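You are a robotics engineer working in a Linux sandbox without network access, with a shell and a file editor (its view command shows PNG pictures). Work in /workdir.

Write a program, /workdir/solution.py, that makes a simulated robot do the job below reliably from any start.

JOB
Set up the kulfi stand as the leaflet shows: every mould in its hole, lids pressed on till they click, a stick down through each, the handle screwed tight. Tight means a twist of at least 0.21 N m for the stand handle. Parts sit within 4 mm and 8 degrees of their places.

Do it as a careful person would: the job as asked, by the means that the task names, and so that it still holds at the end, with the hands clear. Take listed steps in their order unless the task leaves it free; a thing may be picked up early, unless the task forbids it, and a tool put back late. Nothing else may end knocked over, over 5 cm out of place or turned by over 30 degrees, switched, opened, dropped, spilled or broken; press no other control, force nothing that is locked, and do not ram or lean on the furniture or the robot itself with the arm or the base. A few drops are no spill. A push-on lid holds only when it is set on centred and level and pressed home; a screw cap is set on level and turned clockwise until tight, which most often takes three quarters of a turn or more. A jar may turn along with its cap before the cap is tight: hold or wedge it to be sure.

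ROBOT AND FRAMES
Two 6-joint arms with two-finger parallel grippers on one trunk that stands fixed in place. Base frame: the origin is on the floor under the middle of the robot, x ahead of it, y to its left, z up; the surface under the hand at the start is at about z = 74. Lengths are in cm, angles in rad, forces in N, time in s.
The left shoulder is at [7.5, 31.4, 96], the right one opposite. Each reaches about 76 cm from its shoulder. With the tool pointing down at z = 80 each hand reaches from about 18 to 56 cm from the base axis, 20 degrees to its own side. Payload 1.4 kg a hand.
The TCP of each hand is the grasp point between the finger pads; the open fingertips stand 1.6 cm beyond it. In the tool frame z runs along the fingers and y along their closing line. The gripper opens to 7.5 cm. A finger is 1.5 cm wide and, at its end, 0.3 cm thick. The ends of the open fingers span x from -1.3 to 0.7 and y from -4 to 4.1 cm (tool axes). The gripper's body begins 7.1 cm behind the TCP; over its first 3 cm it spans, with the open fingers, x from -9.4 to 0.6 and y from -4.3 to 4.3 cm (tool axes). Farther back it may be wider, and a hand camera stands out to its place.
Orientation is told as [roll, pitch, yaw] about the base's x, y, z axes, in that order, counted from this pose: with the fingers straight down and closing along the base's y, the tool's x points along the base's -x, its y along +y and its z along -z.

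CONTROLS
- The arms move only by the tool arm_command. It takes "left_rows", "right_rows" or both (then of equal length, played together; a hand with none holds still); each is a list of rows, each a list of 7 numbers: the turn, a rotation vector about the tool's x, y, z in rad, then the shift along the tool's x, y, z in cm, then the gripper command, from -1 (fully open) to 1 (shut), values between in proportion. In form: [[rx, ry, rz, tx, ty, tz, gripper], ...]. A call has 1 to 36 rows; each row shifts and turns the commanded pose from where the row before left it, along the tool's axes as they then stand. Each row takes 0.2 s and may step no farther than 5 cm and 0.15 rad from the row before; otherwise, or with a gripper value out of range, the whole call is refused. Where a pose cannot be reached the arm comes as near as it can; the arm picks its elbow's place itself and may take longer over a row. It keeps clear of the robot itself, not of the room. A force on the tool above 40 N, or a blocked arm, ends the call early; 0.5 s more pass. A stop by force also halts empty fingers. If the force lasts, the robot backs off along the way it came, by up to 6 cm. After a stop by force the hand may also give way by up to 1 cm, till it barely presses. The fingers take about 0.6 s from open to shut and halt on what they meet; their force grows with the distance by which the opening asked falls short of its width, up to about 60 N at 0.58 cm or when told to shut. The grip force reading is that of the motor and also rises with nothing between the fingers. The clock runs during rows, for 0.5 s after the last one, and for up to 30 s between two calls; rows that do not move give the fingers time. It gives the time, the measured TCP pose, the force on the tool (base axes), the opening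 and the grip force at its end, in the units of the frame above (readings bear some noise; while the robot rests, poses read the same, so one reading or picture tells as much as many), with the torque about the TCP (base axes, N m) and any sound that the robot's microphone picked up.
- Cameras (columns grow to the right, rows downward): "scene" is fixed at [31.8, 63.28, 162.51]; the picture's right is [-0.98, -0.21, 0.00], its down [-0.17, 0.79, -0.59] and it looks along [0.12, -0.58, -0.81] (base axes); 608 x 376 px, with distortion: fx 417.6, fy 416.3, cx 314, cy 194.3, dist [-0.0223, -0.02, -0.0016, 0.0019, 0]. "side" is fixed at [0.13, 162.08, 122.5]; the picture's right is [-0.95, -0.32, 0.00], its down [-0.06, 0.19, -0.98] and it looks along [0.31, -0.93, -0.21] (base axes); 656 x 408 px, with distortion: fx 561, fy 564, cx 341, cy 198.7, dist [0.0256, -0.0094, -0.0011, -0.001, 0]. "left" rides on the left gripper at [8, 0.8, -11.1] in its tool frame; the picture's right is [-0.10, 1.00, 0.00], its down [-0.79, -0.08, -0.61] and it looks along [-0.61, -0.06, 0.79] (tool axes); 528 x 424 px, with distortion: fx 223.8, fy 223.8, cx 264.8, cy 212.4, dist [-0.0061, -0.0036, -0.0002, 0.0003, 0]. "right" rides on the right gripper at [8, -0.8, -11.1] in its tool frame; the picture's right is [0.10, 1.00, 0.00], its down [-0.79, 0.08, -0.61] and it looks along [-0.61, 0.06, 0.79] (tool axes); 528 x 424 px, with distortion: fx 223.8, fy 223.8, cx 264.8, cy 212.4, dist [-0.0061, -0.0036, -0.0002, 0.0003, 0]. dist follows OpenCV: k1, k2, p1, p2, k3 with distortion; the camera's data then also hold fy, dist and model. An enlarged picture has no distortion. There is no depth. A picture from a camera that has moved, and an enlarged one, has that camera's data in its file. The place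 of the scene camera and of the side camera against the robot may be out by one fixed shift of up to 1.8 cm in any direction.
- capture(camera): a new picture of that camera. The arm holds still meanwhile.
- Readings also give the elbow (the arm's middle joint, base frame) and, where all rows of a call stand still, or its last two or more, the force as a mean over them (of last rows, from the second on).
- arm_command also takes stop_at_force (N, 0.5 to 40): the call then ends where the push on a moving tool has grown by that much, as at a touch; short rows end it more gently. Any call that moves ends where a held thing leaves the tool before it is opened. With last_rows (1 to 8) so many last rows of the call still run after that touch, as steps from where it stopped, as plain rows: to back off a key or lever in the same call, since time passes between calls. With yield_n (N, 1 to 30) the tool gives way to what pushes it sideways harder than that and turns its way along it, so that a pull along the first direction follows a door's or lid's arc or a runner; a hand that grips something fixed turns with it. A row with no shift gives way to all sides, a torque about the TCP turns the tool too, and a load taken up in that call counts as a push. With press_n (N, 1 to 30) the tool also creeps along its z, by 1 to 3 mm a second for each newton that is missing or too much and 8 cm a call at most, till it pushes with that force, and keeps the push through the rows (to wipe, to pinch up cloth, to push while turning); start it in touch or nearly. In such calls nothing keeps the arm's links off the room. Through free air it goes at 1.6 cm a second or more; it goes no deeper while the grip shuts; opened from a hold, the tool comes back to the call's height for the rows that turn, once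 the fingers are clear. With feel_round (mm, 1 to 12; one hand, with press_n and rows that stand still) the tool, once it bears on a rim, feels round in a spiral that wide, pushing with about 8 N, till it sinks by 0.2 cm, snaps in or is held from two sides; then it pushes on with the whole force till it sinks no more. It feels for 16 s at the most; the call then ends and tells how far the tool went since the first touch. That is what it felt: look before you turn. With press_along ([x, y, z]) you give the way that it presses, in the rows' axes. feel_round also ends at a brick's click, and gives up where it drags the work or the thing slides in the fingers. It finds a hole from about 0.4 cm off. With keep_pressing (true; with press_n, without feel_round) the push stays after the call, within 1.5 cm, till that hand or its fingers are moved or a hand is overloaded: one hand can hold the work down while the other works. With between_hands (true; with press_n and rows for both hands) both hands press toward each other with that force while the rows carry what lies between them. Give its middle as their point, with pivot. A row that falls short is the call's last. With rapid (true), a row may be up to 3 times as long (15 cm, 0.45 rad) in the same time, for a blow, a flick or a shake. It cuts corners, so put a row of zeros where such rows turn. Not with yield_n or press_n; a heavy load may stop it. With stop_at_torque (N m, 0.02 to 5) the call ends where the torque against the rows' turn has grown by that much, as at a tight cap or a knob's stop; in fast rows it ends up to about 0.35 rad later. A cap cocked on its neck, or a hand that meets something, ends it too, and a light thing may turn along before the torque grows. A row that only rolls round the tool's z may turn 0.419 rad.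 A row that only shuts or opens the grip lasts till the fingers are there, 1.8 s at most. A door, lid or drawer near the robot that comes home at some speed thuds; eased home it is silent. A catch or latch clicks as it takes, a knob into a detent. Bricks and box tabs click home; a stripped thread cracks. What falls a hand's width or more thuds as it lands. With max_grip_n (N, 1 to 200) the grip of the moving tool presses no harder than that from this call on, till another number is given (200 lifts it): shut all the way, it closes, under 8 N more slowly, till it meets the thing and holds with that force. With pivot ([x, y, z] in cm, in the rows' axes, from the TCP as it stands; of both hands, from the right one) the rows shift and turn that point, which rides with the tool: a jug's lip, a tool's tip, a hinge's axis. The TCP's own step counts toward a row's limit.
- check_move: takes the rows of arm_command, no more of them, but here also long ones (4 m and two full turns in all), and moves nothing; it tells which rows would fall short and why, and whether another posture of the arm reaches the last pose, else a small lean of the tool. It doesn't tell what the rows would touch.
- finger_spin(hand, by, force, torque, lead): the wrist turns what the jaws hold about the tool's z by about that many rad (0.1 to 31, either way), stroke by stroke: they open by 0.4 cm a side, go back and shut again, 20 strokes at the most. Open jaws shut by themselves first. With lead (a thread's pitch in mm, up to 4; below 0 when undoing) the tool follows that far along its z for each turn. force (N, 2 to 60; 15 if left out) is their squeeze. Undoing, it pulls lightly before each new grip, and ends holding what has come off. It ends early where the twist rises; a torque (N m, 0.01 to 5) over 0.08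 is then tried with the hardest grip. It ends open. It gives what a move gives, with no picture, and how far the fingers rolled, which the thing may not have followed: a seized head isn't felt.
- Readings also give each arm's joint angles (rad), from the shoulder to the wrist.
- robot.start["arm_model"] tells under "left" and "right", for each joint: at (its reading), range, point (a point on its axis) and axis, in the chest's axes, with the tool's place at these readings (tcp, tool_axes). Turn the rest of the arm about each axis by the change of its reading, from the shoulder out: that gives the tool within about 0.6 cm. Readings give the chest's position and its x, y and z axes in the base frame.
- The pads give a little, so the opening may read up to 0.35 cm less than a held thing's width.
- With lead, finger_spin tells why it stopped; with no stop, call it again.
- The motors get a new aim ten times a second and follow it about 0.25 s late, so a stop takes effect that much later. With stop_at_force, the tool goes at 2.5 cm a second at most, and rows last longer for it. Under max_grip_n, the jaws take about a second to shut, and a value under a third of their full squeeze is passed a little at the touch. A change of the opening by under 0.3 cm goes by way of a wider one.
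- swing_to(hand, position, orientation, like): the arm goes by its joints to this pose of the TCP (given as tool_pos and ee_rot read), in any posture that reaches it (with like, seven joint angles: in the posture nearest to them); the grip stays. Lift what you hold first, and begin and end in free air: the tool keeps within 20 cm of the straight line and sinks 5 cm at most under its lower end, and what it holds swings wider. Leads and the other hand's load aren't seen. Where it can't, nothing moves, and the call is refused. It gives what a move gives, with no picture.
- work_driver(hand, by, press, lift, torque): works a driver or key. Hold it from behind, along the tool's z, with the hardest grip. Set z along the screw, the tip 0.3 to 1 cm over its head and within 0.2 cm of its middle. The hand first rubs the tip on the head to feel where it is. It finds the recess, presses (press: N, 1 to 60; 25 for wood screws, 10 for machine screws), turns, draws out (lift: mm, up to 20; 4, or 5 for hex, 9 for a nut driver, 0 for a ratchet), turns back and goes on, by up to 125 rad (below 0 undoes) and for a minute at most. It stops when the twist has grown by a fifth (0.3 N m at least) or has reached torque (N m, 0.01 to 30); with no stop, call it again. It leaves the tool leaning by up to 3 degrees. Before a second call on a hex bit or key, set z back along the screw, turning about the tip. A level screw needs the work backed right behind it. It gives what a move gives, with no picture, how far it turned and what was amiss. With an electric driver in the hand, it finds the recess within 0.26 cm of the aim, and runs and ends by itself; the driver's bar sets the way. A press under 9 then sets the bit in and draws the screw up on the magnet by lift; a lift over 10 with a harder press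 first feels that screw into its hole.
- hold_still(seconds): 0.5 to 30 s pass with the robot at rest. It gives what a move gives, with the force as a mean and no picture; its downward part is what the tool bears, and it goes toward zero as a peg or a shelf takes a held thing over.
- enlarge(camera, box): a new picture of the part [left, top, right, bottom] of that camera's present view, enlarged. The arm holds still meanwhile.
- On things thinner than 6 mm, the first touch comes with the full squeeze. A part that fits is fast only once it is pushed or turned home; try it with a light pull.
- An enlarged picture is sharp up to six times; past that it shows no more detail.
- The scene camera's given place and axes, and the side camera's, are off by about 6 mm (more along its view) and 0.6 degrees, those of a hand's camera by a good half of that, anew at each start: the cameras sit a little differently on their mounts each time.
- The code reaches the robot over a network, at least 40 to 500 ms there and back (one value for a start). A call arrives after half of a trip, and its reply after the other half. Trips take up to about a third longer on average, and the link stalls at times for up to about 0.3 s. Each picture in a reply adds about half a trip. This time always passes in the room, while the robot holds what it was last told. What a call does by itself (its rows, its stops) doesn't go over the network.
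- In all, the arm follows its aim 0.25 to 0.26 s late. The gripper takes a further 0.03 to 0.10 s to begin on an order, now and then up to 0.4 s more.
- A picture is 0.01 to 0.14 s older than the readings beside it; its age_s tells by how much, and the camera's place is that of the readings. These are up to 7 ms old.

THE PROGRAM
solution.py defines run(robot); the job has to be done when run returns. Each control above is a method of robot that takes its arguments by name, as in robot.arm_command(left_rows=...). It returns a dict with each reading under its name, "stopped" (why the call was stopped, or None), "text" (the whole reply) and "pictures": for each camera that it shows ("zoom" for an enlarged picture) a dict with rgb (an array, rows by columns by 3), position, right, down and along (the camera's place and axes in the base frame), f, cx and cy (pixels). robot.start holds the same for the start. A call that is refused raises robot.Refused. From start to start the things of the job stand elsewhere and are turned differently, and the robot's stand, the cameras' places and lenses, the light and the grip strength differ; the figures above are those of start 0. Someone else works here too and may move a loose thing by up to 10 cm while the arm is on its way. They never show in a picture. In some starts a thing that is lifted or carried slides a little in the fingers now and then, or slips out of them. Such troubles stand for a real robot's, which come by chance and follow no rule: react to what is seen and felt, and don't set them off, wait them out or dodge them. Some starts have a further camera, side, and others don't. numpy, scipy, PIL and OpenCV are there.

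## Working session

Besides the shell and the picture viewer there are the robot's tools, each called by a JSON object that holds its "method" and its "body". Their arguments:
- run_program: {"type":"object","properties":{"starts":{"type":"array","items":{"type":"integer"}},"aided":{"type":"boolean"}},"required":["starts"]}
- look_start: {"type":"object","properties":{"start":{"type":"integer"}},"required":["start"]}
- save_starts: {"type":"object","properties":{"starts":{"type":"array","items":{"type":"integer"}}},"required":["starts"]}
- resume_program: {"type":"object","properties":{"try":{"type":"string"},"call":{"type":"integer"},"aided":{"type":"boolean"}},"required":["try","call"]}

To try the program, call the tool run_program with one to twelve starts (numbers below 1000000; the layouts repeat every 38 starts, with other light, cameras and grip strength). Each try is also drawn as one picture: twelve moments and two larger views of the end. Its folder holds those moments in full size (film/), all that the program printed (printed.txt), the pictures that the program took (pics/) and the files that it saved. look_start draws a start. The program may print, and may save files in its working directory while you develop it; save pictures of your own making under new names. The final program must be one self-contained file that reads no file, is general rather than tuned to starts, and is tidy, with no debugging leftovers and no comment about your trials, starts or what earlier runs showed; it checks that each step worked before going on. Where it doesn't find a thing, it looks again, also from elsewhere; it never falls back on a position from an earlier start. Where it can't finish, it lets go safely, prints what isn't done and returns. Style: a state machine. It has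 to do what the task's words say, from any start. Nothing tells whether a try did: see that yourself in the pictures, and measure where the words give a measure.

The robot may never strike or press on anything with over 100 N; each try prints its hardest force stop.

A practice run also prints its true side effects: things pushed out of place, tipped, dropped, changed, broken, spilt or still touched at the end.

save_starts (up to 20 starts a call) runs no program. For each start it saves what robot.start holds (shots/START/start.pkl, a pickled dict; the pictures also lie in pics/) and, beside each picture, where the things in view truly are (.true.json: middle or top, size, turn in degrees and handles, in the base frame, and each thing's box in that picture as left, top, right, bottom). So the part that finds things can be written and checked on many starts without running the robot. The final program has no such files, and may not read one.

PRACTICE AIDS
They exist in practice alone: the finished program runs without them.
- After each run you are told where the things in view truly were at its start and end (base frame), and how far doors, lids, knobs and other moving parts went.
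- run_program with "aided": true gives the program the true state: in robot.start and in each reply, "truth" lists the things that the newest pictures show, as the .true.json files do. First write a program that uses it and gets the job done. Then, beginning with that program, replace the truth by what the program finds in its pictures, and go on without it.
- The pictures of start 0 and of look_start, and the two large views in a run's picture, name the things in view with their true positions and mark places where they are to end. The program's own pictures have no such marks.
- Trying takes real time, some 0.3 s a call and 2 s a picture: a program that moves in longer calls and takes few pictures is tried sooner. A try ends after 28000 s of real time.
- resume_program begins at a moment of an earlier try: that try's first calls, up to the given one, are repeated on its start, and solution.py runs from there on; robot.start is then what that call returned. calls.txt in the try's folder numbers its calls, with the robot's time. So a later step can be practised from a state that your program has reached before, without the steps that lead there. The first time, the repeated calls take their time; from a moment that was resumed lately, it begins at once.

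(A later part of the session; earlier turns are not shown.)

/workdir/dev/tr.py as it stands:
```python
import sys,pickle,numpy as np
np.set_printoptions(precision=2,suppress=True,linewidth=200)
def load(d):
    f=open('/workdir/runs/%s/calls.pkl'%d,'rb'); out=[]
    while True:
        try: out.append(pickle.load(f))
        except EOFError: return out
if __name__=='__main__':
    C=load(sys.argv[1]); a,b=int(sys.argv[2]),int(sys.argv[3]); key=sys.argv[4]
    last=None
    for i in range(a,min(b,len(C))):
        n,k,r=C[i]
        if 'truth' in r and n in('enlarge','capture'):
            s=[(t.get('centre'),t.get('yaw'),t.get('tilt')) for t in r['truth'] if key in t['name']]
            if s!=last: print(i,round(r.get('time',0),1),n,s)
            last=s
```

```bash
cd /workdir && cat src/c_view.py src/d_hand.py
```

```text
# ---------------------------------------------------------------- pictures

Marks = namedtuple("Marks", "points uv normal look weight owner")


class View:
    """A picture with its camera."""

    def __init__(self, picture, eye):
        self.eye = eye
        self.rgb = np.ascontiguousarray(picture["rgb"])
        self.size = np.array(self.rgb.shape[1::-1])
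        axes = np.array([picture["right"], picture["down"], picture["along"]]).T
        self.pose = Pose(picture["position"], Rotation.from_matrix(axes).as_matrix())
        self.f = np.array([picture["f"], picture.get("fy", picture["f"])])
        self.c = np.array([picture["cx"], picture["cy"]])
        self.dist = np.array(picture.get("dist", np.zeros(5)), float)
        r, g, b = cv2.GaussianBlur(self.rgb.astype(np.float32), (0, 0), 0.6).transpose(2, 0, 1)
        self.channels = np.dstack([0.3 * r + 0.59 * g + 0.11 * b, 1.5 * g - 0.75 * (r + b), r - b])
        self.slopes = {}

    def pixels(self, points):
        X = self.pose.local(points)
        z = np.maximum(X[..., 2], 0.5)
        x, y = X[..., 0] / z, X[..., 1] / z
        k1, k2, p1, p2, k3 = self.dist
        r2 = np.minimum(x * x + y * y, 3.0)
        g = 1 + r2 * (k1 + r2 * (k2 + r2 * k3))
        return np.stack([x * g + 2 * p1 * x * y + p2 * (r2 + 2 * x * x),
                         y * g + 2 * p2 * x * y + p1 * (r2 + 2 * y * y)], -1) * self.f + self.c

    def inside(self, uv):
        return np.all((uv > 3) & (uv < self.size - 4), -1)

    def per_cm(self, points):
        return self.f[0] / np.maximum(self.pose.local(points)[..., 2], 5.0)

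    @staticmethod
    def sample(image, uv):
        spots = uv.reshape(-1, 2).astype(np.float32)
        padded = np.r_[spots, np.zeros((256 - len(spots) % 256, 2), np.float32)].reshape(-1, 256, 2)
        values = cv2.remap(image, padded, None, cv2.INTER_LINEAR, borderMode=cv2.BORDER_REPLICATE)
        return values.reshape(-1, 3)[:len(spots)].reshape(*uv.shape[:-1], 3)

    def hidden(self, points, owner, blockers):
        """Which points lie behind a solid of one of the blockers."""
        hidden = np.zeros(len(points), bool)
        sight = unit(points - self.pose.p)
        for body in blockers:
            middle = body.pose.carry(body.shape.middle) - self.pose.p
            near = np.flatnonzero(middle @ middle - (sight @ middle) ** 2 < (body.shape.reach + 0.3) ** 2)
            if not len(near):
                continue
            start = body.pose.local(points[near])
            way = body.pose.local(self.pose.p) - start
            own = np.array([owner[i] is body for i in near])
            margin = np.where(own, -0.04, 0.08)[:, None]
            skip = np.where(own, 0.0, 0.2 / np.linalg.norm(way, axis=1))
            for faces in body.shape.faces:
                closing = way @ faces[:, :3].T + 1e-9
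                t = (margin - start @ faces[:, :3].T - faces[:, 3]) / closing
                enter = np.maximum(np.where(closing < 0, t, -np.inf).max(1), skip)
                hidden[near] |= enter < np.minimum(np.where(closing > 0, t, np.inf).min(1), 1.0)
        return hidden

    def marks(self, bodies, blockers, spacing=4.0, crop=True):
        """Points on the bodies' edges that this picture should show."""
        rows = []
        for body in bodies:
            eye = body.pose.local(self.pose.p)
            step = spacing / self.per_cm(body.pose.carry(body.shape.middle))
            for edge in body.shape.edges:
                points, along, out = edge.trace(eye, step)
                count = len(points)
                rows.append((body.pose.carry(points), along @ body.pose.R.T, out @ body.pose.R.T,
                             np.tile(edge.look, (count, 1)), np.full(count, edge.weight), np.full(count, body)))
        points, along, out, look, weight, owner = (np.concatenate(column) for column in zip(*rows))
        uv = self.pixels(points)
        keep = np.flatnonzero((self.inside(uv) | (not crop)) & (self.pose.local(points)[:, 2] > 3))
        keep = keep[~self.hidden(points[keep], owner[keep], blockers)]
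        points, uv = points[keep], uv[keep]
        normal = unit(self.pixels(points + 0.01 * along[keep]) - uv)[:, ::-1] * [-1, 1]
        normal *= np.where(np.sum(normal * (self.pixels(points + 0.01 * out[keep]) - uv), 1) < 0, -1, 1)[:, None]
        return Marks(points, uv, normal, look[keep], weight[keep], owner[keep])

    @staticmethod
    def contrast(slope, look):
        """The part of a slope in three channels that counts for an edge of this look."""
        either = np.sqrt(slope ** 2 @ np.float32([1.0, 0.3, 0.3]))
        return np.where(look.any(-1), np.sum(slope * look, -1), either)

    def offsets(self, marks, reach):
        """How far the nearest fitting edge lies from each mark, in pixels, and how clear it is."""
        span = np.ceil(reach.max()) + 1.5
        steps = np.arange(-span, span + 0.1, 0.5)
        spots = marks.uv[:, None] + steps[:, None] * marks.normal[:, None]
        along = 1.3 * marks.normal[:, None, ::-1] * [-1, 1]
        profile = sum(self.sample(self.channels, spots + k * along) for k in (-1, 0, 1)) / 3
        slope = self.contrast((profile[:, :-4] - profile[:, 4:]) / 2, marks.look[:, None])
        before, here, after, steps = slope[:, :-2], slope[:, 1:-1], slope[:, 2:], steps[3:-3]
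        peak = (here >= before) & (here > after) & (here > 1) & (np.abs(steps) <= reach[:, None])
        merit = np.where(peak, np.sqrt(np.abs(here)) * np.exp(-(steps / reach[:, None]) ** 2), 0)
        best = np.arange(len(merit)), merit.argmax(1)
        a, b, c = before[best], here[best], after[best]
        offset = steps[best[1]] + 0.25 * (a - c) / np.minimum(a - 2 * b + c, -1e-3)
        found = merit[best] > 0
        return np.where(found, offset, 0), np.where(found, np.clip((b - 1) / 4, 0, 1), 0)

    def agreement(self, marks, uv, blur):
        """From -1 to 1: how well the picture at uv has the marks' edges."""
        if blur not in self.slopes:
            smooth = cv2.GaussianBlur(self.channels, (0, 0), blur)
            self.slopes[blur] = [cv2.Sobel(smooth, cv2.CV_32F, *d) * (-blur / 8) for d in ((1, 0), (0, 1))]
        du, dv = (self.sample(slope, uv) for slope in self.slopes[blur])
        nu, nv = marks.normal[:, :1].astype(np.float32), marks.normal[:, 1:].astype(np.float32)
        across = self.contrast(du * nu + dv * nv, marks.look)
        along = self.contrast(dv * nu - du * nv, marks.look) ** 2
        keyed = marks.look.any(-1)
        return (across * np.abs(across) - np.where(keyed, 0, along)) / (across ** 2 + along + np.where(keyed, 20, 4))

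    def rate(self, bodies, shifts, blockers, blur):
        """How well the picture would bear these bodies out after each of the shifts."""
        marks = self.marks(bodies, bodies, spacing=3 * blur, crop=False)
        if len(marks.uv) < 4:
            return np.zeros(len(shifts))
        rates = np.stack([self.pixels(marks.points + e) - self.pixels(marks.points - e) for e in np.eye(3) / 2])
        uv = marks.uv + np.tensordot(shifts, rates, 1)
        weight = marks.weight * self.inside(uv) * ~self.hidden(marks.points, marks.owner, blockers)
        return np.sum(weight * self.agreement(marks, uv, blur), 1) / np.maximum(weight.sum(1), 0.6 * marks.weight.sum())
# ---------------------------------------------------------------- arms

class Hand:
    """One arm. Its frame lies between the fingertips, with the tool's axes.

    errors: joint zeros (6), sag (3), foot shift (3) and lean (2), camera shift (3) and
    turn (3), and a remainder (6) that holds only near the present pose.
    """
    JOINTS = [0, 1, 3, 4, 5, 6]
    STIFFNESS = np.array([80.0, 78.0, 85.0, 13.0, 10.0, 10.0])
    DOUBT = np.r_[0.008, 0.012, 0.008, 0.05, 0.025, 0.04, [0.012] * 3, 1.2, 0.7, 0.5, [0.012] * 2,
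                  [0.35] * 3, [0.006] * 3, [0.06] * 3, [0.0025] * 3]

    def __init__(self, robot, side):
        self.robot, self.side, self.partner = robot, side, None
        start = robot.start
        model = start["arm_model"][side]
        chest = Pose(start["chest position"], np.array(start["chest axes"]).T)
        self.q0 = np.array(model["at"])[self.JOINTS]
        self.limits = np.array(model["range"])[self.JOINTS]
        self.hinges = chest.carry(np.array(model["point"])[self.JOINTS])
        self.axes = unit(np.array(model["axis"])[self.JOINTS] @ chest.R.T)
        self.tool0 = chest @ Pose(model["tcp"], Rotation.from_matrix(np.array(model["tool_axes"]).T).as_matrix())
        self.foot = self.hinges[0]
        self.errors, self.slot = np.zeros(len(self.DOUBT)), None
        self.q, self.load, self.opening, self.travelled = self.q0, None, OPEN, 0.0
        self.note(start)
        self.command, self.lead, self.held_width, self.sounds = self.reading, np.zeros(6), 0.0, []
        self.lens = View(start["pictures"][side], self)
        self.mount = self.reading.inverse() @ self.lens.pose
        self.tips = self.mount.inverse() @ Pose(UP * 1.6)

    # -- kinematics

    def forward(self, q):
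        """The tool's pose as the motors would read it, and its change with each joint."""
        link, axes, hinges = Pose(), [], []
        for axis, hinge, angle in zip(self.axes, self.hinges, q - self.q0):
            axes.append(link.R @ axis)
            hinges.append(link.carry(hinge))
            link = link @ Pose().turned(axis * angle, hinge)
        tool = link @ self.tool0
        return tool, np.r_[np.cross(axes, tool.p - np.array(hinges)).T, np.array(axes).T]

    def camera(self, q=None):
        """The camera's true pose, and its change with each of the errors."""
        q, e = self.q if q is None else q, self.errors
        levers = self.forward(q)[1][2, 1:4] / 30
        tool, joints = self.forward(q + e[:6] + np.r_[0, e[6:9] * levers, 0, 0])
        tool = tool.turned(np.r_[e[12:14], 0], self.foot).moved(e[9:12])
        camera = (tool @ Pose(e[14:17], turn_by(e[17:20])) @ self.mount).moved(e[20:23], e[23:26])

        def turns(axes, pivot):
            return np.r_[np.cross(axes.T, camera.p - pivot).T, axes]

        joints = turns(joints[3:], tool.p) + np.r_[joints[:3], np.zeros((3, 6))]
        return camera, np.c_[joints, joints[:, 1:4] * levers, np.eye(6)[:, :3], turns(np.eye(3)[:, :2], self.foot),
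                             np.r_[tool.R, np.zeros((3, 3))], turns(tool.R, tool.p), np.eye(6)]

    def frame(self, q=None):
        return self.camera(q)[0] @ self.tips

    def solve(self, goal, pose_at, q=None):
        """Joint angles at which pose_at gives the goal, and what is left over."""
        q = (self.q if q is None else q).copy()
        scale = np.r_[1, 1, 1, 20, 20, 20]
        for _ in range(40):
            gap = pose_at(q).gap_to(goal) * scale
            if length(gap) < 0.004:
                break
            J = self.forward(q)[1] * scale[:, None]
            step = np.linalg.solve(J.T @ J + 0.1 * np.eye(6), J.T @ gap)
            q += step * min(1.0, 0.3 / np.abs(step).max())
        return q, length(gap)

    def joints_for(self, frame, spare=0.0):
        """Joint angles that put the fingertips at this frame; None if the arm has not so much room to spare."""
        seed = np.array([(bearing(frame.p - self.foot)) * self.axes[0, 2], 0.6, 1.2, 1.0, np.pi / 2, 0.0])
        q, left_over = self.solve(frame, self.frame, seed)
        low, high = self.limits.T.copy()
        low[1:3] = -0.6, 0.4 + spare
        return q if left_over < 0.05 and np.all((q > low + spare) & (q < high - spare)) else None

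    def reaches(self, *frames):
        return all(self.joints_for(frame, 0.1) is not None for frame in frames)

    def within_reach(self, frame):
        """The frame, leaning out by as much more as the arm needs to get there."""
        side = np.cross(unit(flat(frame.p - self.foot)), UP)
        leaning = (frame.moved(0.0, side * angle) for angle in np.radians([0, 2, 5, 9, 14, 20, -5, -10]))
        return next(filter(self.reaches, leaning), frame)

    def stance(self, point, pitch, turn=0.0):
        """Fingertips at a point, leaning out by pitch, turned from the arm's own heading by turn."""
        azimuth = bearing(np.asarray(point) - self.foot) + turn
        return Pose(point, turn_by(UP * azimuth) @ turn_by([0, -pitch, 0]) @ TOOL_DOWN)

    def bodies(self):
        frame = self.frame()
        return [Body("palm", frame)] + [
            Body(name, frame @ Pose([0, side * self.width / 2, 0])) for name, side in (("finger-", -1), ("finger+", 1))]

    # -- readings

    def note(self, reply):
        turn = Rotation.from_euler("xyz", reply[self.side + "_ee_rot"]).as_matrix()
        self.q = np.array(reply[self.side + "_joint angles"])[self.JOINTS]
        self.read(Pose(reply[self.side + "_tool_pos"], turn @ TOOL_DOWN))
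        self.width = reply[self.side + "_gripper_width"]
        self.force = np.array(reply[self.side + "_contact_force"])
        self.torque = np.array(reply[self.side + "_ft_torque"])
        self.reply = reply

    def read(self, tool):
        self.reading = tool
        self.q = self.solve(tool, lambda q: self.forward(q)[0])[0]
        if self.load:
            self.load.pose = self.frame() @ self.load.in_hand

    def picture(self, points=None, most=6.0):
        """A picture; with points, enlarged to the part that shows them."""
        if points is None:
            picture = self.robot.capture(camera=self.side)["pictures"][self.side]
        else:
            self.lens.pose = self.camera()[0]
            uv, size = self.lens.pixels(np.asarray(points)), self.lens.size
            half = size / 2 * np.clip((np.ptp(uv, axis=0) / size).max(), 1 / most, 1.0)
            middle = np.clip((uv.min(0) + uv.max(0)) / 2, half, size - half)
            box = [int(v) for v in np.r_[np.ceil(middle - half), np.floor(middle + half)]]
            picture = self.robot.enlarge(camera=self.side, box=box)["pictures"]["zoom"]
        view = View(picture, self)
        drift = self.mount.gap_to(self.reading.inverse() @ view.pose) / 2
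        self.mount = self.mount.moved(drift[:3], drift[3:])
        self.read(view.pose @ self.mount.inverse())
        return view

    # -- motion

    def rows_to(self, tools, step, turn, pause):
        """Rows along straight lines through these poses, each with the pose that it ends at."""
        here = self.command
        for tool, stride in zip(tools, np.broadcast_to(step, len(tools))):
            gap = here.gap_to(tool)
            count = int(max(np.ceil(length(gap[:3]) / stride), np.ceil(length(gap[3:]) / turn), 1))
            self.travelled += length(gap[:3]) + 20 * length(gap[3:])
            for _ in range(count):
                row = np.r_[gap[3:] @ here.R, gap[:3] @ here.R] / count
                here = here.moved(gap[:3] / count, gap[3:] / count)
                yield row, here
            yield from [(np.zeros(6), here)] * pause

    def play(self, tools, step=3.0, turn=0.12, pause=0, rest=0, **options):
        """Commands the tool through these poses, as the motors read them."""
        grip = float(np.clip(1 - 2 * self.opening / OPEN, -1, 1))
        plan = list(self.rows_to(tools, step, turn, pause))
        plan += [(np.zeros(6), plan[-1][1] if plan else self.command)] * rest
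        for first in range(0, len(plan), 36):
            rows, poses = zip(*plan[first:first + 36])
            reply = self.robot.arm_command(**{self.side + "_rows": [[*map(float, row), grip] for row in rows]}, **options)
            cut_short = reply["stopped"] or "out of reach" in reply["text"]
            self.take_in(reply, None if cut_short or "press_n" in options else poses[-1])
            if cut_short:
                break
        return reply

    def take_in(self, reply, command=None):
        self.note(reply)
        self.partner.note(reply)
        self.command = command or self.reading
        self.sounds += [line for line in reply["text"].splitlines() if line.startswith("heard")]
        if self.load and self.width < 0.9 * self.held_width - 0.2:
            log('   SLIP', self.load.kind, self.load.p, self.width, self.held_width)
            raise Slip(f"the {self.load.kind} slipped out of the {self.side} hand")

    def joints(self, frame):
        q = self.joints_for(frame)
        if q is None:
            raise Trouble(f"the {self.side} hand cannot reach {frame.p.round(1)}")
        return q

    def tool_at(self, q):
        return self.forward(q + self.lead)[0]

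    def go(self, *frames, **options):
        return self.play([self.tool_at(self.joints(frame)) for frame in frames], **options)

    def settle(self, frame, via=()):
        """Leads the soft joints until the hand is at the frame; gives how far off it still is."""
        q = self.joints(frame)
        way = [self.joints(corner) for corner in via]
        for _ in range(7):
            self.play([self.tool_at(corner) for corner in (*way, q)], step=1.0)
            way, miss = [], frame.p - self.frame().p
            log('     settle', miss, self.lead * 1000)
            if length(miss[:2]) < 0.12 and abs(miss[2]) < 0.15 or length(miss) > 1.0:
                break
            self.lead = np.clip(self.lead + 0.65 * (q - self.q), -0.04, 0.04)
        return length(miss)

    def lower(self, frame, height, within):
        """Brings the load's foot down to this height over where the frame has it, and in line with that.

        The joints' friction changes side at every reversal, so the hand is only steered while it sinks.
        """
        foot, rises = self.load.in_hand.p, 0
        for _ in range(20):
            miss = self.load.p - frame.carry(foot)
            log('     lower', miss, self.lead * 1000)
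            aims = self.solve(self.command, lambda q: self.forward(q)[0])[0]
            self.lead = np.clip(aims - 0.65 * self.q - 0.35 * self.joints(frame.moved(UP * miss[2])), -0.05, 0.05)
            if miss[2] > height + 0.1:
                self.go(frame.moved(UP * min(miss[2] - 0.28, 0.8 + 0.2 * miss[2])), step=0.7)
            elif length(miss[:2]) > within and rises < 2:
                self.go(frame.moved(UP * (height + 1.5)), frame.moved(UP * (height + 0.6)), step=0.7, pause=1)
                rises += 1
            else:
                return
        raise Trouble(f"the {self.load.kind} does not come down")

    def roll(self, angle, pace, **options):
        """Turns the wrist alone; clockwise from above while the fingers point down."""
        halves = [self.command @ Pose(R=turn_by(UP * angle * share)) for share in (0.5, 1.0)]
        return self.play(halves, turn=pace, **options)

    def press(self, q, newtons):
        """Aims past the joint angles q by just what the soft joints need to push straight down."""
        levers = self.forward(q)[1][2] / 100
        self.play([self.forward(q - newtons * levers / self.STIFFNESS)[0]], step=0.6, turn=0.04, rest=1)

    def grip(self, opening, force=None):
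        self.opening = opening
        self.play([], rest=2, **({"max_grip_n": force} if force else {}))
```

```bash
cd /workdir && cat src/e_world.py src/f_eyes.py
```

```text
# ---------------------------------------------------------------- what stands where

SEEN, FAIR, FAINT = 0.5, 0.42, 0.33  # how well the pictures must bear a thing out
Guess = namedtuple("Guess", "shift rise lean slide", defaults=[0.0] * 4)


class World:
    """The things' poses and the arms' errors, with their joint uncertainty."""

    def __init__(self, hands):
        self.hands, self.bodies = hands, []
        self.cov = np.zeros((0, 0))
        for hand in hands:
            self.enrol(hand, Hand.DOUBT)

    def enrol(self, member, doubt):
        size = len(self.cov)
        member.slot = np.arange(size, size + len(doubt))
        self.cov = np.pad(self.cov, (0, len(doubt)))
        self.forget(member.slot, doubt)

    def forget(self, slot, doubt):
        self.cov[slot, :] = self.cov[:, slot] = 0
        self.cov[slot, slot] = np.square(doubt)

    def add(self, body, doubt):
        self.bodies.append(body)
        self.enrol(body, doubt)
        return body

    def snapshot(self):
        return (self.cov.copy(), [hand.errors.copy() for hand in self.hands],
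                [(body, body.pose, body.in_hand) for body in self.bodies])

    def restore(self, snapshot):
        cov, errors, bodies = snapshot
        self.cov, self.bodies = cov.copy(), [body for body, _, _ in bodies]
        for body, pose, in_hand in bodies:
            body.pose, body.in_hand = pose, in_hand
        for hand, error in zip(self.hands, errors):
            hand.errors = error.copy()
            hand.read(hand.reading)

    def loosen(self, bodies, shift=0.0, spin=0.0, lean=0.0, rise=0.0, pivot=None):
        """Allows that these bodies have moved, all as one."""
        pivot = bodies[0].p if pivot is None else pivot
        effect = np.zeros((len(self.cov), 6))
        for body in bodies:
            effect[body.slot] = np.eye(6)
            effect[body.slot[:3], 3:] = np.cross(np.eye(3), body.p - pivot).T
        effect *= [shift, shift, rise, lean, lean, spin]
        self.cov += effect @ effect.T

    def of_kind(self, kind):
        return [body for body in self.bodies if body.kind == kind]

    def one(self, kind):
        return self.of_kind(kind)[0]

    def blockers(self):
        return [body for body in self.bodies if body.shape.solids] + [b for h in self.hands for b in h.bodies()]

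    def floor_at(self, points):
        """The height of the table, a tray or the mounted plate under these points."""
        level = np.full(np.shape(points)[:-1], TABLE)
        for body in self.bodies:
            across = body.pose.local(points)[..., :2]
            if body.kind in TRAY_SIZES:
                level[np.abs(across).max(-1) < TRAY_SIZES[body.kind]] = TABLE + TRAY_HEIGHT
            elif body.kind == "plate" and body.mouth:
                level[np.linalg.norm(across, axis=-1) < RIM_RADIUS] = body.p[2] + PLATE_TOP
        return level

    def clearance(self, points, ignore):
        """How near these points come to the things."""
        near = [body for body in self.bodies if body not in ignore and length(flat(body.p - points[0])) < 32]
        return min([(body.pose.local(points) @ faces[:, :3].T + faces[:, 3]).max(1).min()
                    for body in near for faces in body.shape.faces], default=np.inf)

    def aim(self, views):
        for view in views:
            view.pose = view.eye.camera()[0]

    def pictures(self, hands, points=None):
        """New pictures; what has moved since the last ones is a little less sure."""
        for hand in self.hands:
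            remainder = hand.slot[20:]
            if hand.travelled > 6:
                hand.errors[20:] = 0
                self.forget(remainder, Hand.DOUBT[20:])
                self.cov[hand.slot, hand.slot] += (0.01 * Hand.DOUBT) ** 2
            elif hand.travelled:
                self.cov[remainder, remainder] += (0.5 * Hand.DOUBT[20:]) ** 2
            hand.travelled = 0.0
            hand.read(hand.reading)
        for body in self.bodies:
            self.cov[body.slot[:2], body.slot[:2]] += 0.004 ** 2
        return [hand.picture(points) for hand in hands]

    def correct(self, step):
        for body in self.bodies:
            body.nudge(step[body.slot])
            if body.holder:
                body.in_hand = body.holder.frame().inverse() @ body.pose
        for hand in self.hands:
            hand.errors = hand.errors + step[hand.slot]
            hand.read(hand.reading)

    def pin(self, view, body, place):
        """Takes in that the body shows on the line of sight to this place."""
        camera, effect = view.eye.camera()
        ray = place - camera.p
        across = np.eye(3)[:2] - np.outer(ray[:2] / ray[2], UP)
        H = np.zeros((2, len(self.cov)))
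        H[:, body.slot[:3]] = across
        H[:, view.eye.slot] = -across @ (effect[:3] + np.cross(effect[3:].T, ray).T)
        gain = self.cov @ H.T @ np.linalg.inv(H @ self.cov @ H.T + np.eye(2) * (0.008 * length(ray)) ** 2)
        self.cov = self.cov - gain @ H @ self.cov
        self.correct(gain @ across @ (place - body.p))

    def fit(self, views, bodies=None, rounds=(3.0, 2.0, 1.2, 0.6, 0.3, 0.0), blockers=None):
        """Brings the things and the arms' errors in line with the edges in these pictures."""
        bodies = self.bodies if bodies is None else bodies
        known, change = np.linalg.inv(self.cov), np.zeros(len(self.cov))
        for sigmas in rounds:
            cameras = {hand: hand.camera() for hand in self.hands}
            self.aim(views)
            solids = self.blockers() if blockers is None else blockers
            seen, pull = np.zeros_like(known), np.zeros(len(known))
            for view in views:
                marks = view.marks(bodies, solids)
                if not len(marks.uv):
                    continue
                J = self.sensitivity(view, marks, cameras)
                grain = 0.5 + 0.015 * view.per_cm(marks.points)
                reach = np.clip(sigmas * np.sqrt(np.sum(J @ self.cov * J, 1)), 3 * grain, 24)
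                offset, clarity = view.offsets(marks, reach)
                weight = marks.weight * clarity / (1 + (3 * offset / reach) ** 2) / (reach / 1.5) ** 2
                seen += J.T @ (J * weight[:, None])
                pull += J.T @ (weight * offset)
            step = np.linalg.solve(known + seen, pull - known @ change)
            change += step
            self.correct(step)
        self.cov = np.linalg.inv(known + seen)
        self.cov = (self.cov + self.cov.T) / 2
        self.judge(views, bodies)

    def follow(self, views, body, pivot, guesses):
        """Fits the pictures under each guess of how this body has strayed, and keeps the best."""
        before, results = self.snapshot(), []
        for guess in guesses:
            self.restore(before)
            body.pose = body.pose.moved(-guess.slide * body.pose.axis)
            self.loosen([body], shift=guess.shift, rise=guess.rise, lean=guess.lean, pivot=pivot)
            self.fit(views)
            log('      guess', tuple(guess), round(body.support, 3), body.p)
            handicap = 0.0 if not results else 0.04 if body.support > SEEN else 0.15
            results.append((body.support - handicap, self.snapshot()))
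            if body.support > 0.75:
                break
        self.restore(max(results, key=lambda result: result[0])[1])
        self.judge(views, self.bodies)

    def sensitivity(self, view, marks, cameras):
        """How each mark moves across its edge with each unknown."""
        slope = np.stack([np.sum((view.pixels(marks.points + 0.01 * e) - marks.uv) * marks.normal, 1) * 100
                          for e in np.eye(3)], 1)

        def rigid(rows, pivot):
            return np.c_[slope[rows], np.cross(marks.points[rows] - pivot, slope[rows])]

        J = np.zeros((len(slope), len(self.cov)))
        camera, effect = cameras[view.eye]
        J[:, view.eye.slot] = -rigid(slice(None), camera.p) @ effect
        for body in set(marks.owner):
            rows = np.flatnonzero(marks.owner == body)
            J[np.ix_(rows, body.slot)] = rigid(rows, body.p)
            if body.holder:
                camera, effect = cameras[body.holder]
                J[np.ix_(rows, body.holder.slot)] += rigid(rows, camera.p) @ effect
        return J

    def judge(self, views, bodies):
        """Notes for each body how much of it should show, and how well the pictures bear it out."""
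        self.aim(views)
        blockers, total = self.blockers(), {body: np.zeros(2) for body in bodies}
        for view in views:
            marks = view.marks(bodies, blockers)
            if len(marks.uv):
                any_ground = np.array([[bool(b.holder or b.mouth and b.kind == "stick")] for b in marks.owner])
                plain = marks._replace(look=marks.look * ~any_ground)
                agreement = np.maximum(view.agreement(marks, marks.uv, 1.0), view.agreement(plain, marks.uv, 1.0))
                for body in set(marks.owner):
                    rows = marks.owner == body
                    total[body] += [marks.weight[rows] @ agreement[rows], marks.weight[rows].sum()]
        for body, (agreed, weight) in total.items():
            body.support, body.shown = agreed / max(weight, 1e-6), weight

    def candidates(self, view, figure, centre, radius, spins=(0.0,), z=None, allowed=None, coarse=1.0, ignore=()):
        """Poses within radius of centre at which a figure, a list of (kind, pose), may stand; the best first."""
        self.aim([view])
        blockers = [b for b in self.blockers() if b.holder or b.kind != figure[0][0] and b not in ignore]
        steps, tile = np.arange(-5, 6) * 0.3 * coarse, 3.0 * coarse
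        offsets = np.arange(-np.ceil(radius / tile), np.ceil(radius / tile) + 1) * tile
        raised, found = figure[0][1].carry(SHAPES[figure[0][0]].middle), []
        for middle in flat(centre) + grid(offsets, offsets, [0.0]):
            middle[2] = self.floor_at(middle) if z is None else z
            places = middle + grid(steps, steps, [0.0])
            places = places[np.linalg.norm(flat(places - centre), axis=1) <= radius]
            places = places[allowed(places)] if allowed else places
            if not len(places) or not view.inside(view.pixels(middle + raised)):
                continue
            for spin in spins:
                pose = Pose(middle, turn_by(UP * spin))
                bodies = [Body(kind, pose @ place) for kind, place in figure]
                scores = view.rate(bodies, places - middle, blockers, 1.5 * coarse)
                found.append((float(scores.max()), Pose(places[scores.argmax()], pose.R)))
        found.sort(key=lambda item: -item[0])
        apart = []
        for score, pose in found:
            if all(length(flat(pose.p - other.p)) > 2.0 or pose.R[0] @ other.R[0] < 0 for _, other in apart):
                apart.append((score, pose))
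        return apart
# ---------------------------------------------------------------- finding things

RIGHT_TRAY, LEFT_TRAY, MIDDLE = np.array([[47.0, -21.0, TABLE], [44.0, 31.0, TABLE], [50.0, 6.0, TABLE]])
LOOKOUTS = {
    "right": [((30, -23, 98), 24, 0), ((38, -14, 95), 20, -20), ((36, -30, 92), 30, 35), ((40, -8, 93), 22, 10)],
    "left": [((28, 31, 100), 24, 0), ((36, 20, 98), 25, 25), ((36, 38, 98), 32, -30), ((38, 16, 94), 22, -10)],
}


def doubt_of(kind, shift):
    lean = 0.025 if kind == "stick" else 0.002
    return [shift, shift, 0.03, lean, lean, 0.08]


def occupied(world, kind, place, but=None):
    return any(body is not but and not body.holder and body.kind not in TRAY_SIZES
               and length(flat(body.p - place)) < max(TRAITS[kind].radius + TRAITS[body.kind].radius - 0.8, 2.0)
               for body in world.bodies)


def black_knob(view):
    """A test of places: does a black knob show above them?"""
    limit = 0.3 * np.percentile(view.channels[..., 0], 85)
    spots = UP * np.linspace(KNOB_FOOT + 0.2, HANDLE_TOP, 5)[:, None, None]
    return lambda places: np.median(view.sample(view.channels, view.pixels(places + spots))[..., 0], 0) < limit


def discover(world, view, kind, centre, radius, **options):
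    """Adds the things of a kind that this picture shows and that are not known yet."""
    traits = TRAITS[kind]
    if len(world.of_kind(kind)) == traits.count:
        return
    found = world.candidates(view, [(kind, Pose())], centre, radius, traits.spins, **options)
    camera = view.pose
    for score, pose in found[:14]:
        if score < 0.35 or len(world.of_kind(kind)) == traits.count:
            break
        place = view.eye.camera()[0].carry(camera.local(pose.p))
        if traits.radius and occupied(world, kind, place):
            continue
        before = world.snapshot()
        body = world.add(Body(kind, pose), doubt_of(kind, 20.0))
        world.pin(view, body, place)
        world.fit([view], [body])
        log('   try', kind, round(score,2), pose.p, '->', body.p, round(body.support,2), round(body.shown))
        if body.support < SEEN:
            world.restore(before)


def find_again(world, views, kind, centre, radius, likely=()):
    """Adds the missing part, standing or fallen, that these pictures bear out best; likely: poses to try in any case."""
    rests = [(Pose(), TRAITS[kind].spins, 1.0)]
    if kind in LYING:
        rests.append((LYING[kind], np.radians(np.arange(0, 180, 6) if kind == "stick" else np.arange(0, 360, 12)), 1.4))
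    trials = [(None, pose) for pose in likely]
    for view in views:
        for rest, spins, coarse in rests:
            found = world.candidates(view, [(kind, rest)], centre, radius, spins, coarse=coarse)
            log('   cand', view.eye.side, ' '.join('%.2f%s' % (s, p.p[:2].round(0)) for s, p in found[:6]))
            trials += [(view, pose @ rest) for score, pose in found[:6] if score > 0.25]
    before, best, trays = world.snapshot(), (SEEN, None, None), world.of_kind("narrow tray")
    for view, pose in trials:
        body = world.add(Body(kind, pose), [20.0, 20.0, 0.5, 0.01, 0.01, 0.01] if view else [0.15] * 3 + [0.01] * 3)
        if view:
            world.aim([view])
            world.pin(view, body, pose.p)
        world.loosen([body], spin=0.08, lean=0.1, pivot=body.point(body.shape.top / 2))
        world.fit(views, [body], rounds=(3.0, 3.0, 2.0, 2.0, 1.2, 0.6, 0.3, 0.0))
        apart = world.clearance(body.point(np.linspace(0.3, body.shape.top - 0.3, 7)[:, None]), [body] + trays) > 0.1
        log('   again', kind, bool(view), pose.p, '->', body.p, body.pose.axis, round(body.support, 2), round(body.shown), apart)
        if body.support > best[0] and body.shown > 15 and (apart or not view):
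            best = body.support, body, world.snapshot()
        world.restore(before)
    if best[1]:
        world.restore(best[2])
    return best[1]


def recognise(world, view, body, radius):
    """Ties an arm's picture to a known thing that shows within radius of where it should."""
    for score, pose in world.candidates(view, [(body.kind, Pose())], body.p, radius, z=body.p[2])[:1]:
        log('   recognise', body.kind, round(score,2), pose.p, body.p)
        if score > 0.4:
            world.pin(view, body, pose.p)


def mean_support(bodies):
    return sum(body.support * body.shown for body in bodies) / max(sum(body.shown for body in bodies), 1e-6)


def regain(world, views, group, radius):
    """Finds a group of things again that has been shifted or turned as a whole."""
    origin = Pose(group[0].p)
    figure = [(body.kind, origin.inverse() @ body.pose) for body in group]
    spins = np.radians(np.arange(-30, 30, 6)) if len(group) > 1 else [0.0]
    for score, pose in world.candidates(views[0], figure, origin.p, radius, spins, z=origin.p[2], ignore=group)[:3]:
        before = world.snapshot()
        for body, (_, place) in zip(group, figure):
            body.pose = pose @ place
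        world.loosen(group, shift=0.3, spin=0.05)
        world.fit(views)
        log('   regain', round(score, 2), pose.p, turn_of(pose.R), mean_support(group))
        if mean_support(group) > SEEN:
            return True
        world.restore(before)
    return False


def take_stock(world, view):
    """Drops the things that this picture disproves, and adds those that it shows."""
    if world.bodies:
        world.fit([view])
    for body in [b for b in world.bodies if b.kind not in TRAY_SIZES]:
        if body.shown > 12 and body.support < SEEN:
            world.follow([view], body, body.p, [Guess(), Guess(shift=0.8)])
            log('   weak', body.kind, body.p, body.support, body.shown)
            if body.support < 0.25:
                world.bodies.remove(body)
    if view.eye.side == "right":
        discover(world, view, "lid", RIGHT_TRAY, 26, z=TABLE + TRAY_HEIGHT)
        discover(world, view, "plate", RIGHT_TRAY, 20, z=TABLE + TRAY_HEIGHT)
        discover(world, view, "wide tray", RIGHT_TRAY, 10, z=TABLE, coarse=2.5)
    else:
        discover(world, view, "narrow tray", LEFT_TRAY, 10, z=TABLE, coarse=2.5)
        for tray in world.of_kind("narrow tray"):
            discover(world, view, "mould", tray.p, 15)
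            discover(world, view, "stick", tray.pose.carry(RACK_AT), RACK[1] - 0.5,
                     allowed=lambda places: np.abs(tray.pose.local(places)[:, 0] - RACK_AT[0]) < 0.3)
    discover(world, view, "stand", MIDDLE, 15, z=TABLE)
    discover(world, view, "handle", RIGHT_TRAY, 24, allowed=black_knob(view))


def measure_jaws(world, view):
    """Finds where the fingertips truly are against the hand's camera."""
    hand = view.eye
    first = hand.robot.start["pictures"][hand.side]
    view = View({**first, "rgb": np.maximum(view.rgb, first["rgb"])}, hand)
    before = world.snapshot()
    jaws = world.add(Body("open jaws", hand.frame()), [0.3] * 3 + [0.006] * 3)
    jaws.holder, jaws.in_hand = hand, Pose()
    world.fit([view], [jaws], rounds=(3.0, 2.0, 1.2, 0.8, 0.5, 0.3, 0.0, 0.0), blockers=[])
    hand.tips = hand.tips @ jaws.in_hand
    log('jaws', hand.side, jaws.in_hand.p, np.degrees(turn_of(jaws.in_hand.R)), jaws.support)
    world.restore(before)


def go_near(hand, point, pitch, turn):
    """Goes to a lookout, or a little nearer or farther if the arm has no room for it."""
    frames = [hand.stance(np.add(point, [out, 0, 0]), np.radians(pitch), np.radians(turn)) for out in (0, 2, -2, 4, -4)]
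    hand.go(next(filter(hand.reaches, frames), frames[0]), step=4.0, turn=0.14, rest=2)


def survey(world, hand, first_time):
    for number, (point, pitch, turn) in enumerate(LOOKOUTS[hand.side]):
        go_near(hand, point, pitch, turn)
        view, = world.pictures([hand])
        if first_time and number == 0:
            measure_jaws(world, view)
            for stand in world.of_kind("stand"):
                recognise(world, view, stand, 9.0)
                for lid in sorted(world.of_kind("lid"), key=lambda lid: length(lid.p - stand.p)):
                    recognise(world, view, lid, 2.5)
        take_stock(world, view)
        log(hand.side, number, ' '.join('%s:%.2f' % (b.kind[:3], b.support) for b in world.bodies if b.shown > 5))
    go_near(hand, *LOOKOUTS[hand.side][0])
```

```bash
cd /workdir && cat dev/harness.py dev/build.py dev/mock.py dev/play.py; ls dev runs | head -120
```

```text
# ======== development harness ========
import pickle as _pk, time as _tm, os as _os
np.set_printoptions(precision=2, suppress=True, linewidth=220)
class Spy:
    def __init__(s, robot):
        s._r = robot; s.start = robot.start; s.Refused = robot.Refused; s.n = 0; s.truth = robot.start.get('truth'); s.t = 0
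        s.f = open('calls.pkl', 'wb'); s._save('start', {}, robot.start)
    def _save(s, name, k, r):
        q = dict(r)
        if name != 'start': q['pictures'] = {c: {a: b for a, b in p.items() if a != 'rgb'} for c, p in r.get('pictures', {}).items()}
        _pk.dump((name, k, q), s.f); s.f.flush()
    def __getattr__(s, name):
        def call(**k):
            r = getattr(s._r, name)(**k); s.n += 1; s._save(name, k, r); s.truth = r.get('truth', s.truth); s.t = r.get('time', s.t)
            extra = [l for l in r['text'].split('\n') if not l.startswith(('left_', 'right_', 'time', 'chest', 'left joints allow', 'right joints allow'))] if name not in ('enlarge', 'capture') else []
            if r.get('stopped') or extra: log('   [%s] stopped=%s %s' % (name, r.get('stopped'), extra))
            return r
        return call
_LOG = []; SPY = []
def log(*a):
    if not _LOG: _LOG.append(open('log.txt', 'w'))
    print('%4d %6.1f' % ((SPY[0].n, SPY[0].t) if SPY else (0, 0)), *a, file=_LOG[0], flush=True)
def overlay(world, view, bodies=None, scale=1):
    im = cv2.resize(view.rgb, None, fx=scale, fy=scale, interpolation=cv2.INTER_CUBIC)
    m = view.marks(world.bodies if bodies is None else bodies, world.blockers())
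    for u in m.uv:
        x, y = np.round((u + .5) * scale - .5).astype(int); im[max(y - (scale > 1), 0):y + 1, max(x - (scale > 1), 0):x + 1] = (255, 0, 0)
    return im
_fit = World.fit
def _fit_spy(self, views, bodies=None, **k):
    _fit(self, views, bodies, **k)
    if SPY:
        _os.makedirs('ov', exist_ok=True)
        cv2.imwrite('ov/%04d.jpg' % SPY[0].n, np.hstack([overlay(self, v, bodies)[:424, :, ::-1] for v in views]), [cv2.IMWRITE_JPEG_QUALITY, 88, cv2.IMWRITE_JPEG_SAMPLING_FACTOR, cv2.IMWRITE_JPEG_SAMPLING_FACTOR_444])
World.fit = _fit_spy

class _P(_pk.Pickler):
    def persistent_id(s, o):
        if isinstance(o, Spy): return ('robot',)
        if isinstance(o, Shape): return ('shape', [k for k, v in SHAPES.items() if v is o][0])
        if isinstance(o, type) and o.__name__ in ('Job', 'Hand', 'World', 'Body', 'Pose', 'View', 'Mouth'): return ('class', o.__name__)
        if isinstance(o, dict) and 'pictures' in o: return ('dict', {k: v for k, v in o.items() if k != 'pictures'})
        if isinstance(o, np.ndarray) and o.ndim == 3 and o.size > 1e5: return ('none',)
    def reducer_override(s, o):
        if type(o).__name__ in ('Job', 'Hand', 'World', 'Body', 'Pose', 'View'): return (type(o), (), dict(o.__dict__)) if False else (object.__new__, (type(o),), dict(o.__dict__))
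        return NotImplemented
class _U(_pk.Unpickler):
    def persistent_load(s, t):
        return {'robot': lambda: SPY[0], 'shape': lambda: SHAPES[t[1]], 'class': lambda: globals()[t[1]], 'dict': lambda: t[1], 'none': lambda: None}[t[0]]()
def checkpoint(job, state):
    _os.makedirs('ck', exist_ok=True)
    with open('ck/%04d_%s.pkl' % (SPY[0].n, state), 'wb') as f: _P(f).dump((job, state, SPY[0].n))
    log('== STATE', state)
import sys,glob,base64,re
# usage: build.py [resume=ckfile] [stop=state] [final] extra.py ...
A=sys.argv[1:]; opt=dict(a.split('=') for a in A if '=' in a); extra=[a for a in A if a.endswith('.py')]
src=''.join(open(f).read() for f in sorted(glob.glob('/workdir/src/[a-z]_*.py')))
if 'final' in A:
    src=''.join(l for l in src.splitlines(True) if not re.match(r'\s*log\(',l) and '# DEV' not in l)
else:
    ck=base64.b64encode(open(opt['resume'],'rb').read()).decode() if 'resume' in opt else None
    src+='\n'+open('/workdir/dev/harness.py').read()+'\nRESUME=%r\nSTOP=%r\nSTATE=%r\n'%(ck,opt.get('stop'),opt.get('state'))+open('/workdir/dev/drive.py').read()
    for f in extra: src+='\n'+open('/workdir/dev/'+f).read()
open('/workdir/solution.py','w').write(src.rstrip()+'\n')
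compile(src,'s','exec'); print(len(src.split('\n')),'lines')
# offline kinematic mock: real survey replay, then a perfect robot and blind vision
import sys,json,os,pickle; sys.path.insert(0,'/workdir/dev')
from replay import *
os.makedirs('/tmp/mock',exist_ok=True); os.chdir('/tmp/mock')
A=sys.argv[1:]; s=int(A[0]); V='v' in A
exec(source('harness.py',*[a for a in A if a.endswith('.py')]))
def log(*a):
    if V and 'settle' not in str(a[0]) and 'look' not in str(a[0]): print('%4d %5.0f'%(M.n,M.t),*a)
class Mock:
    n=0;t=0;pics=0
    class Refused(Exception): pass
    def reply(s,text=''):
        r={'stopped':None,'text':text,'time':s.t}
        for h in (job.left,job.right):
            p=s.cmd[h.side]; q=np.zeros(7); q[Hand.JOINTS]=h.solve(p,lambda q:h.forward(q)[0])[0]
            r.update({h.side+'_tool_pos':p.p,h.side+'_ee_rot':Rotation.from_matrix(p.R@TOOL_DOWN.T).as_euler('xyz'),h.side+'_joint angles':q,h.side+'_gripper_width':s.w[h.side],h.side+'_contact_force':[0,0,0],h.side+'_mean force':[0,0,0],h.side+'_ft_torque':[0,0,0.5*(job.strokes>10)],h.side+'_grip_force':0})
        return r
    def arm_command(s,**k):
        s.n+=1; s.t+=0.65
        for side in ('left','right'):
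            for row in k.get(side+'_rows',[]):
                assert length(row[3:6])<=5 and length(row[:3])<=0.15 or (length(row[:2])<1e-9 and abs(row[2])<0.419),row
                if job_state[0]!='press_home' and not (job_state[0]=='screw' and row[6]==1 and length(row[3:6])>1e-6): s.cmd[side]=s.cmd[side]@Pose(row[3:6],turn_by(row[:3]))
                s.t+=0.2
                s.w[side]=GRASPS[job.part.kind].width-0.1 if row[6]==1 else (1-row[6])*OPEN/2
        return s.reply('heard: snap' if job_state[0]=='press_home' else '')
    def finger_spin(s,**k): s.n+=1; return s.reply('the twist reached')
    def capture(s,camera,box=None):
        s.n+=1; s.pics+=1; h=getattr(job,camera); c=s.cmd[camera]@h.mount
        p=dict(s.start['pictures'][camera],position=c.p,right=c.R[:,0],down=c.R[:,1],along=c.R[:,2]); return {'pictures':{camera:p,'zoom':p}}
    enlarge=capture
M=Mock(); robot=Loose(f'/workdir/runs/010_start{s}'); M.start=robot.start
job=Job(robot); cache=f'/tmp/mock/{s}.pkl'
if os.path.exists(cache):
    B,E,T=pickle.load(open(cache,'rb'))
    for k,p,R in B: job.world.add(Body(k,Pose(p,R)),[0.1]*3+[0.01]*3)
    for h,e,t in zip(job.world.hands,E,T): h.errors=e; h.tips=Pose(*t)
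else:
    job.survey(); pickle.dump(([(b.kind,b.p,b.pose.R) for b in job.world.bodies],[h.errors for h in job.world.hands],[(h.tips.p,h.tips.R) for h in job.world.hands]),open(cache,'wb'))
def fit(self,views,bodies=None,**k):
    for b in self.bodies: b.support,b.shown=0.9,50
World.fit=World.judge=fit
M.cmd={h.side:h.command for h in (job.left,job.right)}; M.w={'left':7.5,'right':7.5}; job.left.robot=job.right.robot=job.robot=M
SPY.append(M); M.truth=[]
state='choose'; job_state=[state]
while state!='done':
    job_state[0]=state; log("== STATE",state); state=job.step(state)
print(s,'calls',M.n,'pics',M.pics,'time',round(M.t),'due',job.due())
import sys,glob,pickle,numpy as np
sys.path.insert(0,'dev')
from tr import load
src=''.join(open(f).read() for f in sorted(glob.glob('/workdir/src/[a-z]_*.py')))
G={'log':lambda *a:None}; exec(src,G); globals().update(G)
class R: pass
def trace(run,side):
    C=load(run); r=R(); r.start=C[0][2]; h=Hand(r,side); h.partner=h
    cmd=h.reading; out=[]; qc=h.q.copy()
    for i,(n,k,rep) in enumerate(C[1:],1):
        if n!='arm_command' or side+'_rows' not in k: continue
        q_prev=h.q.copy(); qc_prev=qc.copy()
        for row in k[side+'_rows']:
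            cmd=cmd@Pose(row[3:6],turn_by(row[:3]))
        h.note(rep)
        if rep['stopped'] or 'out of reach' in rep['text']: cmd=h.reading
        qc=h.solve(cmd,lambda q:h.forward(q)[0])[0]
        out.append((i,qc,qc_prev,h.q.copy(),q_prev,len(k[side+'_rows']),h.force,h.width))
    return h,out
if __name__=='__main__':
    np.set_printoptions(precision=1,suppress=True,linewidth=200,floatmode='fixed')
    h,out=trace(sys.argv[1],sys.argv[2]); a,b=int(sys.argv[3]),int(sys.argv[4])
    for i,qc,qcp,q,qp,n,F,w in out:
        if a<=i<=b:
            f=lambda v:' '.join('%7.1f'%x for x in v)
            print('%3d n%2d'%(i,n),'dq',f((q-qp)*1000),'| cmd-q',f((qc-q)*1000))
dev:
ba1.py
base.py
build.py
core.py
ctx.sh
drive.py
e1.py
e2.py
e3.py
e4.py
e5.py
e6.py
e7.py
e8.py
errfit.py
fing.py
fric.py
fric2.py
fric3.py
fric4.py
geo.py
harness.py
last.sh
mock.py
mont.py
o0.txt
o3.txt
play.py
poses0.pkl
poses3.pkl
poses9.pkl
replay.py
restate.py
showlog.py
sub.py
t1.py
t2.py
t3.py
t4.py
tr.py
vis.py
x0.py
x1.py
x2.py

runs:
003_start0
004_start0
005_start0
006_start0
007_start0
007_start3
007_start9
008_start9
009_start9
010_start0
010_start12
010_start21
010_start30
010_start5
011_start12
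012_start12
013_start12
014_start12
015_start12
016_start12
017_start12
017_start5
018_start12
018_start5
019_start12
019_start5
020_start12
021_start21
021_start5
022_start0
022_start12
022_start21
022_start5
023_start1
023_start2
023_start3
023_start4
024_start10
024_start11
024_start13
024_start14
024_start15
024_start16
024_start17
024_start18
024_start6
024_start7
024_start8
024_start9
025_start19
025_start20
025_start22
025_start23
025_start24
025_start25
025_start26
025_start27
025_start28
025_start29
025_start31
025_start32
```

```bash
cd /workdir && cat dev/drive.py dev/ctx.sh dev/sub.py; ls runs/025_start24 runs/025_start24/film; cat runs/025_start24/printed.txt | head -30
```

```text
def run(robot):
    import traceback, io, base64
    robot = Spy(robot); SPY.append(robot)
    if RESUME:
        job, state, robot.n = _U(io.BytesIO(base64.b64decode(RESUME))).load(); state = STATE or state
    else:
        job, state = Job(robot), 'survey'
    try:
        while state != 'done' and state != STOP:
            checkpoint(job, state)
            state = job.step(state) if hasattr(job, 'step') else getattr(job, state)()
        checkpoint(job, state)
    except Exception:
        log(traceback.format_exc()); print(traceback.format_exc()[-600:])
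# context before each TROUBLE: ctx.sh run [before] [after] [exclude]
grep -vE "${4:-STATE|guess|try }" /workdir/runs/$1/log.txt | grep -B${2:-8} -A${3:-4} TROUBLE | cut -c1-${W:-170}
def sub(f,a,b):
    f='/workdir/src/'+f if '/' not in f else f
    s=open(f).read(); assert s.count(a)==1,(f,a,s.count(a)); open(f,'w').write(s.replace(a,b))
def between(f,a,b,new):
    f='/workdir/src/'+f; s=open(f).read(); i=s.index(a); j=s.index(b,i) if b else len(s); open(f,'w').write(s[:i]+new+s[j:])
runs/025_start24:
calls.pkl
calls.txt
ck
film
film.png
log.txt
ov
pics
printed.txt
solution.py

runs/025_start24/film:
00_0s.png
01_29s.png
02_54s.png
03_78s.png
04_104s.png
05_134s.png
06_179s.png
07_225s.png
08_280s.png
09_354s.png
10_441s.png
11_523s.png
aim: the mould slipped out of the left hand
pick: the mould is not where it should be
not done: the handle is not tight; still to be placed: 0 plate, 1 mould, 6 lid, 6 stick, 1 handle
```

View /workdir/start0/pics/000_scene.png

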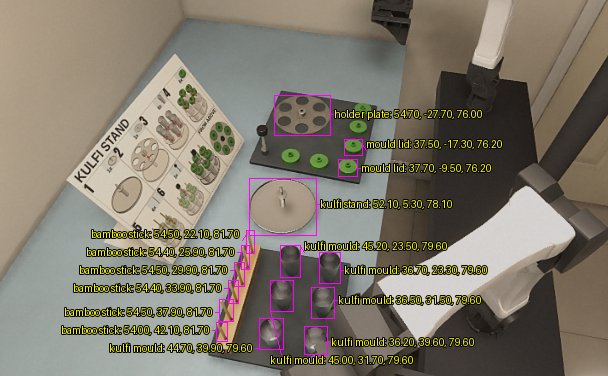

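```bash
cd /workdir && sed -n '/^def roomy_stance/,/^def look_from/p' /tmp/src_025/g_moves.py; sed -n '/^def let_go/,/^def withdraw/p' /tmp/src_025/g_moves.py; cp -r src /tmp/src_mid
```

```text
def roomy_stance(world, hand, point, pitches, opening, ignore, lift):
    """The stance at a point that leaves the hand most room, within reach also when lifted; and its pitch."""
    options, points = [], hand_points(opening)
    for pitch, turn in grid(pitches, np.radians(np.arange(-50, 51, 10))):
        frame = hand.stance(point, pitch, turn)
        room = clearance(world, frame.carry(points), ignore)
        options.append((min(room, 1.0) - 0.4 * abs(turn) - 1.2 * pitch, room, frame, pitch))
    for _, room, frame, pitch in sorted(options, key=lambda option: -option[0]):
        if hand.reaches(frame, frame.moved(UP * lift)):
            log('   stance', np.degrees([pitch, bearing(-frame.R[:, 0]) - bearing(point - hand.foot)]), round(room, 2))
            return frame, pitch
    raise Trouble(f"the {hand.side} hand cannot reach {point.round(1)}")


def pitches_for(hand, *points):
    """The least leans at which the fingers reach all these points."""
    pitches = [pitch for pitch in np.radians(np.arange(14, 48, 3))
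               if hand.reaches(*(hand.stance(point + unit(flat(point - hand.foot)), pitch) for point in points))]
    return pitches[:7:2]


def skyline(world, hand, way):
    """How high the fingertips must be at these points to pass, even with a load that has slid down in them."""
    reach = TRAITS[hand.load.kind].radius + 2.8 if hand.load else 0.0
    hang = hand.load.shape.top - 0.5 if hand.load else 0.0
    corners = np.concatenate([body.pose.carry(solid) for body in world.bodies if body is not hand.load
                              for solid in body.shape.solids] + [np.zeros((1, 3))])
    away = np.linalg.norm(way[:, None, :2] - corners[:, :2], axis=2)
    tops = np.where(away < reach, corners[:, 2] + hang, np.where(away < 9.0, corners[:, 2], 0)).max(1)
    return np.maximum(tops, TABLE + TRAY_HEIGHT + hang) + 1.5


def travel(world, hand, frame):
    """Goes to the frame in an arch over all that stands between."""
    here, hand.lead = hand.frame(), np.zeros(6)
    gap, shares = here.gap_to(frame), np.linspace(0, 1, 21)
    way = here.p + shares[:, None] * gap[:3]
    levels = np.maximum(skyline(world, hand, way), way[:, 2])
    corners, i = [0], 0
    while i < len(way) - 1:
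        i += 1 + np.argmax((levels[i + 1:] - levels[i]) / (shares[i + 1:] - shares[i]) + 1e-6 * shares[i + 1:])
        corners.append(i)
    frames = [Pose(at_height(way[i], levels[i]), turn_by(shares[i] * gap[3:]) @ here.R) for i in corners]
    frames = frames[int(levels[0] < here.p[2] + 0.1):] + [frame] * int(levels[-1] > frame.p[2] + 0.1)
    steps = [2.0 if other is frame else 3.5 for other in frames]
    hand.go(*map(hand.within_reach, frames), rest=2, step=steps, turn=0.14)


def look_from(world, hand, point, back, height, pitch, asides):
def let_go(world, hand, level):
    """Opens the fingers and draws them clear of the load, which should stand at this height."""
    body, grasp = hand.load, GRASPS[hand.load.kind]
    body.holder = body.in_hand = hand.load = None
    hand.grip(grasp.release)
    body.pose = Pose(at_height(body.point(1.0), level), turn_onto(body.pose.axis, UP) @ body.pose.R)
    world.forget(body.slot, doubt_of(body.kind, 0.15))
    if body.kind in ("stand", "plate"):
        hand.lead = np.zeros(6)
    withdraw(hand, body.shape.top - grasp.height + 2.5)


def withdraw(hand, height):
```

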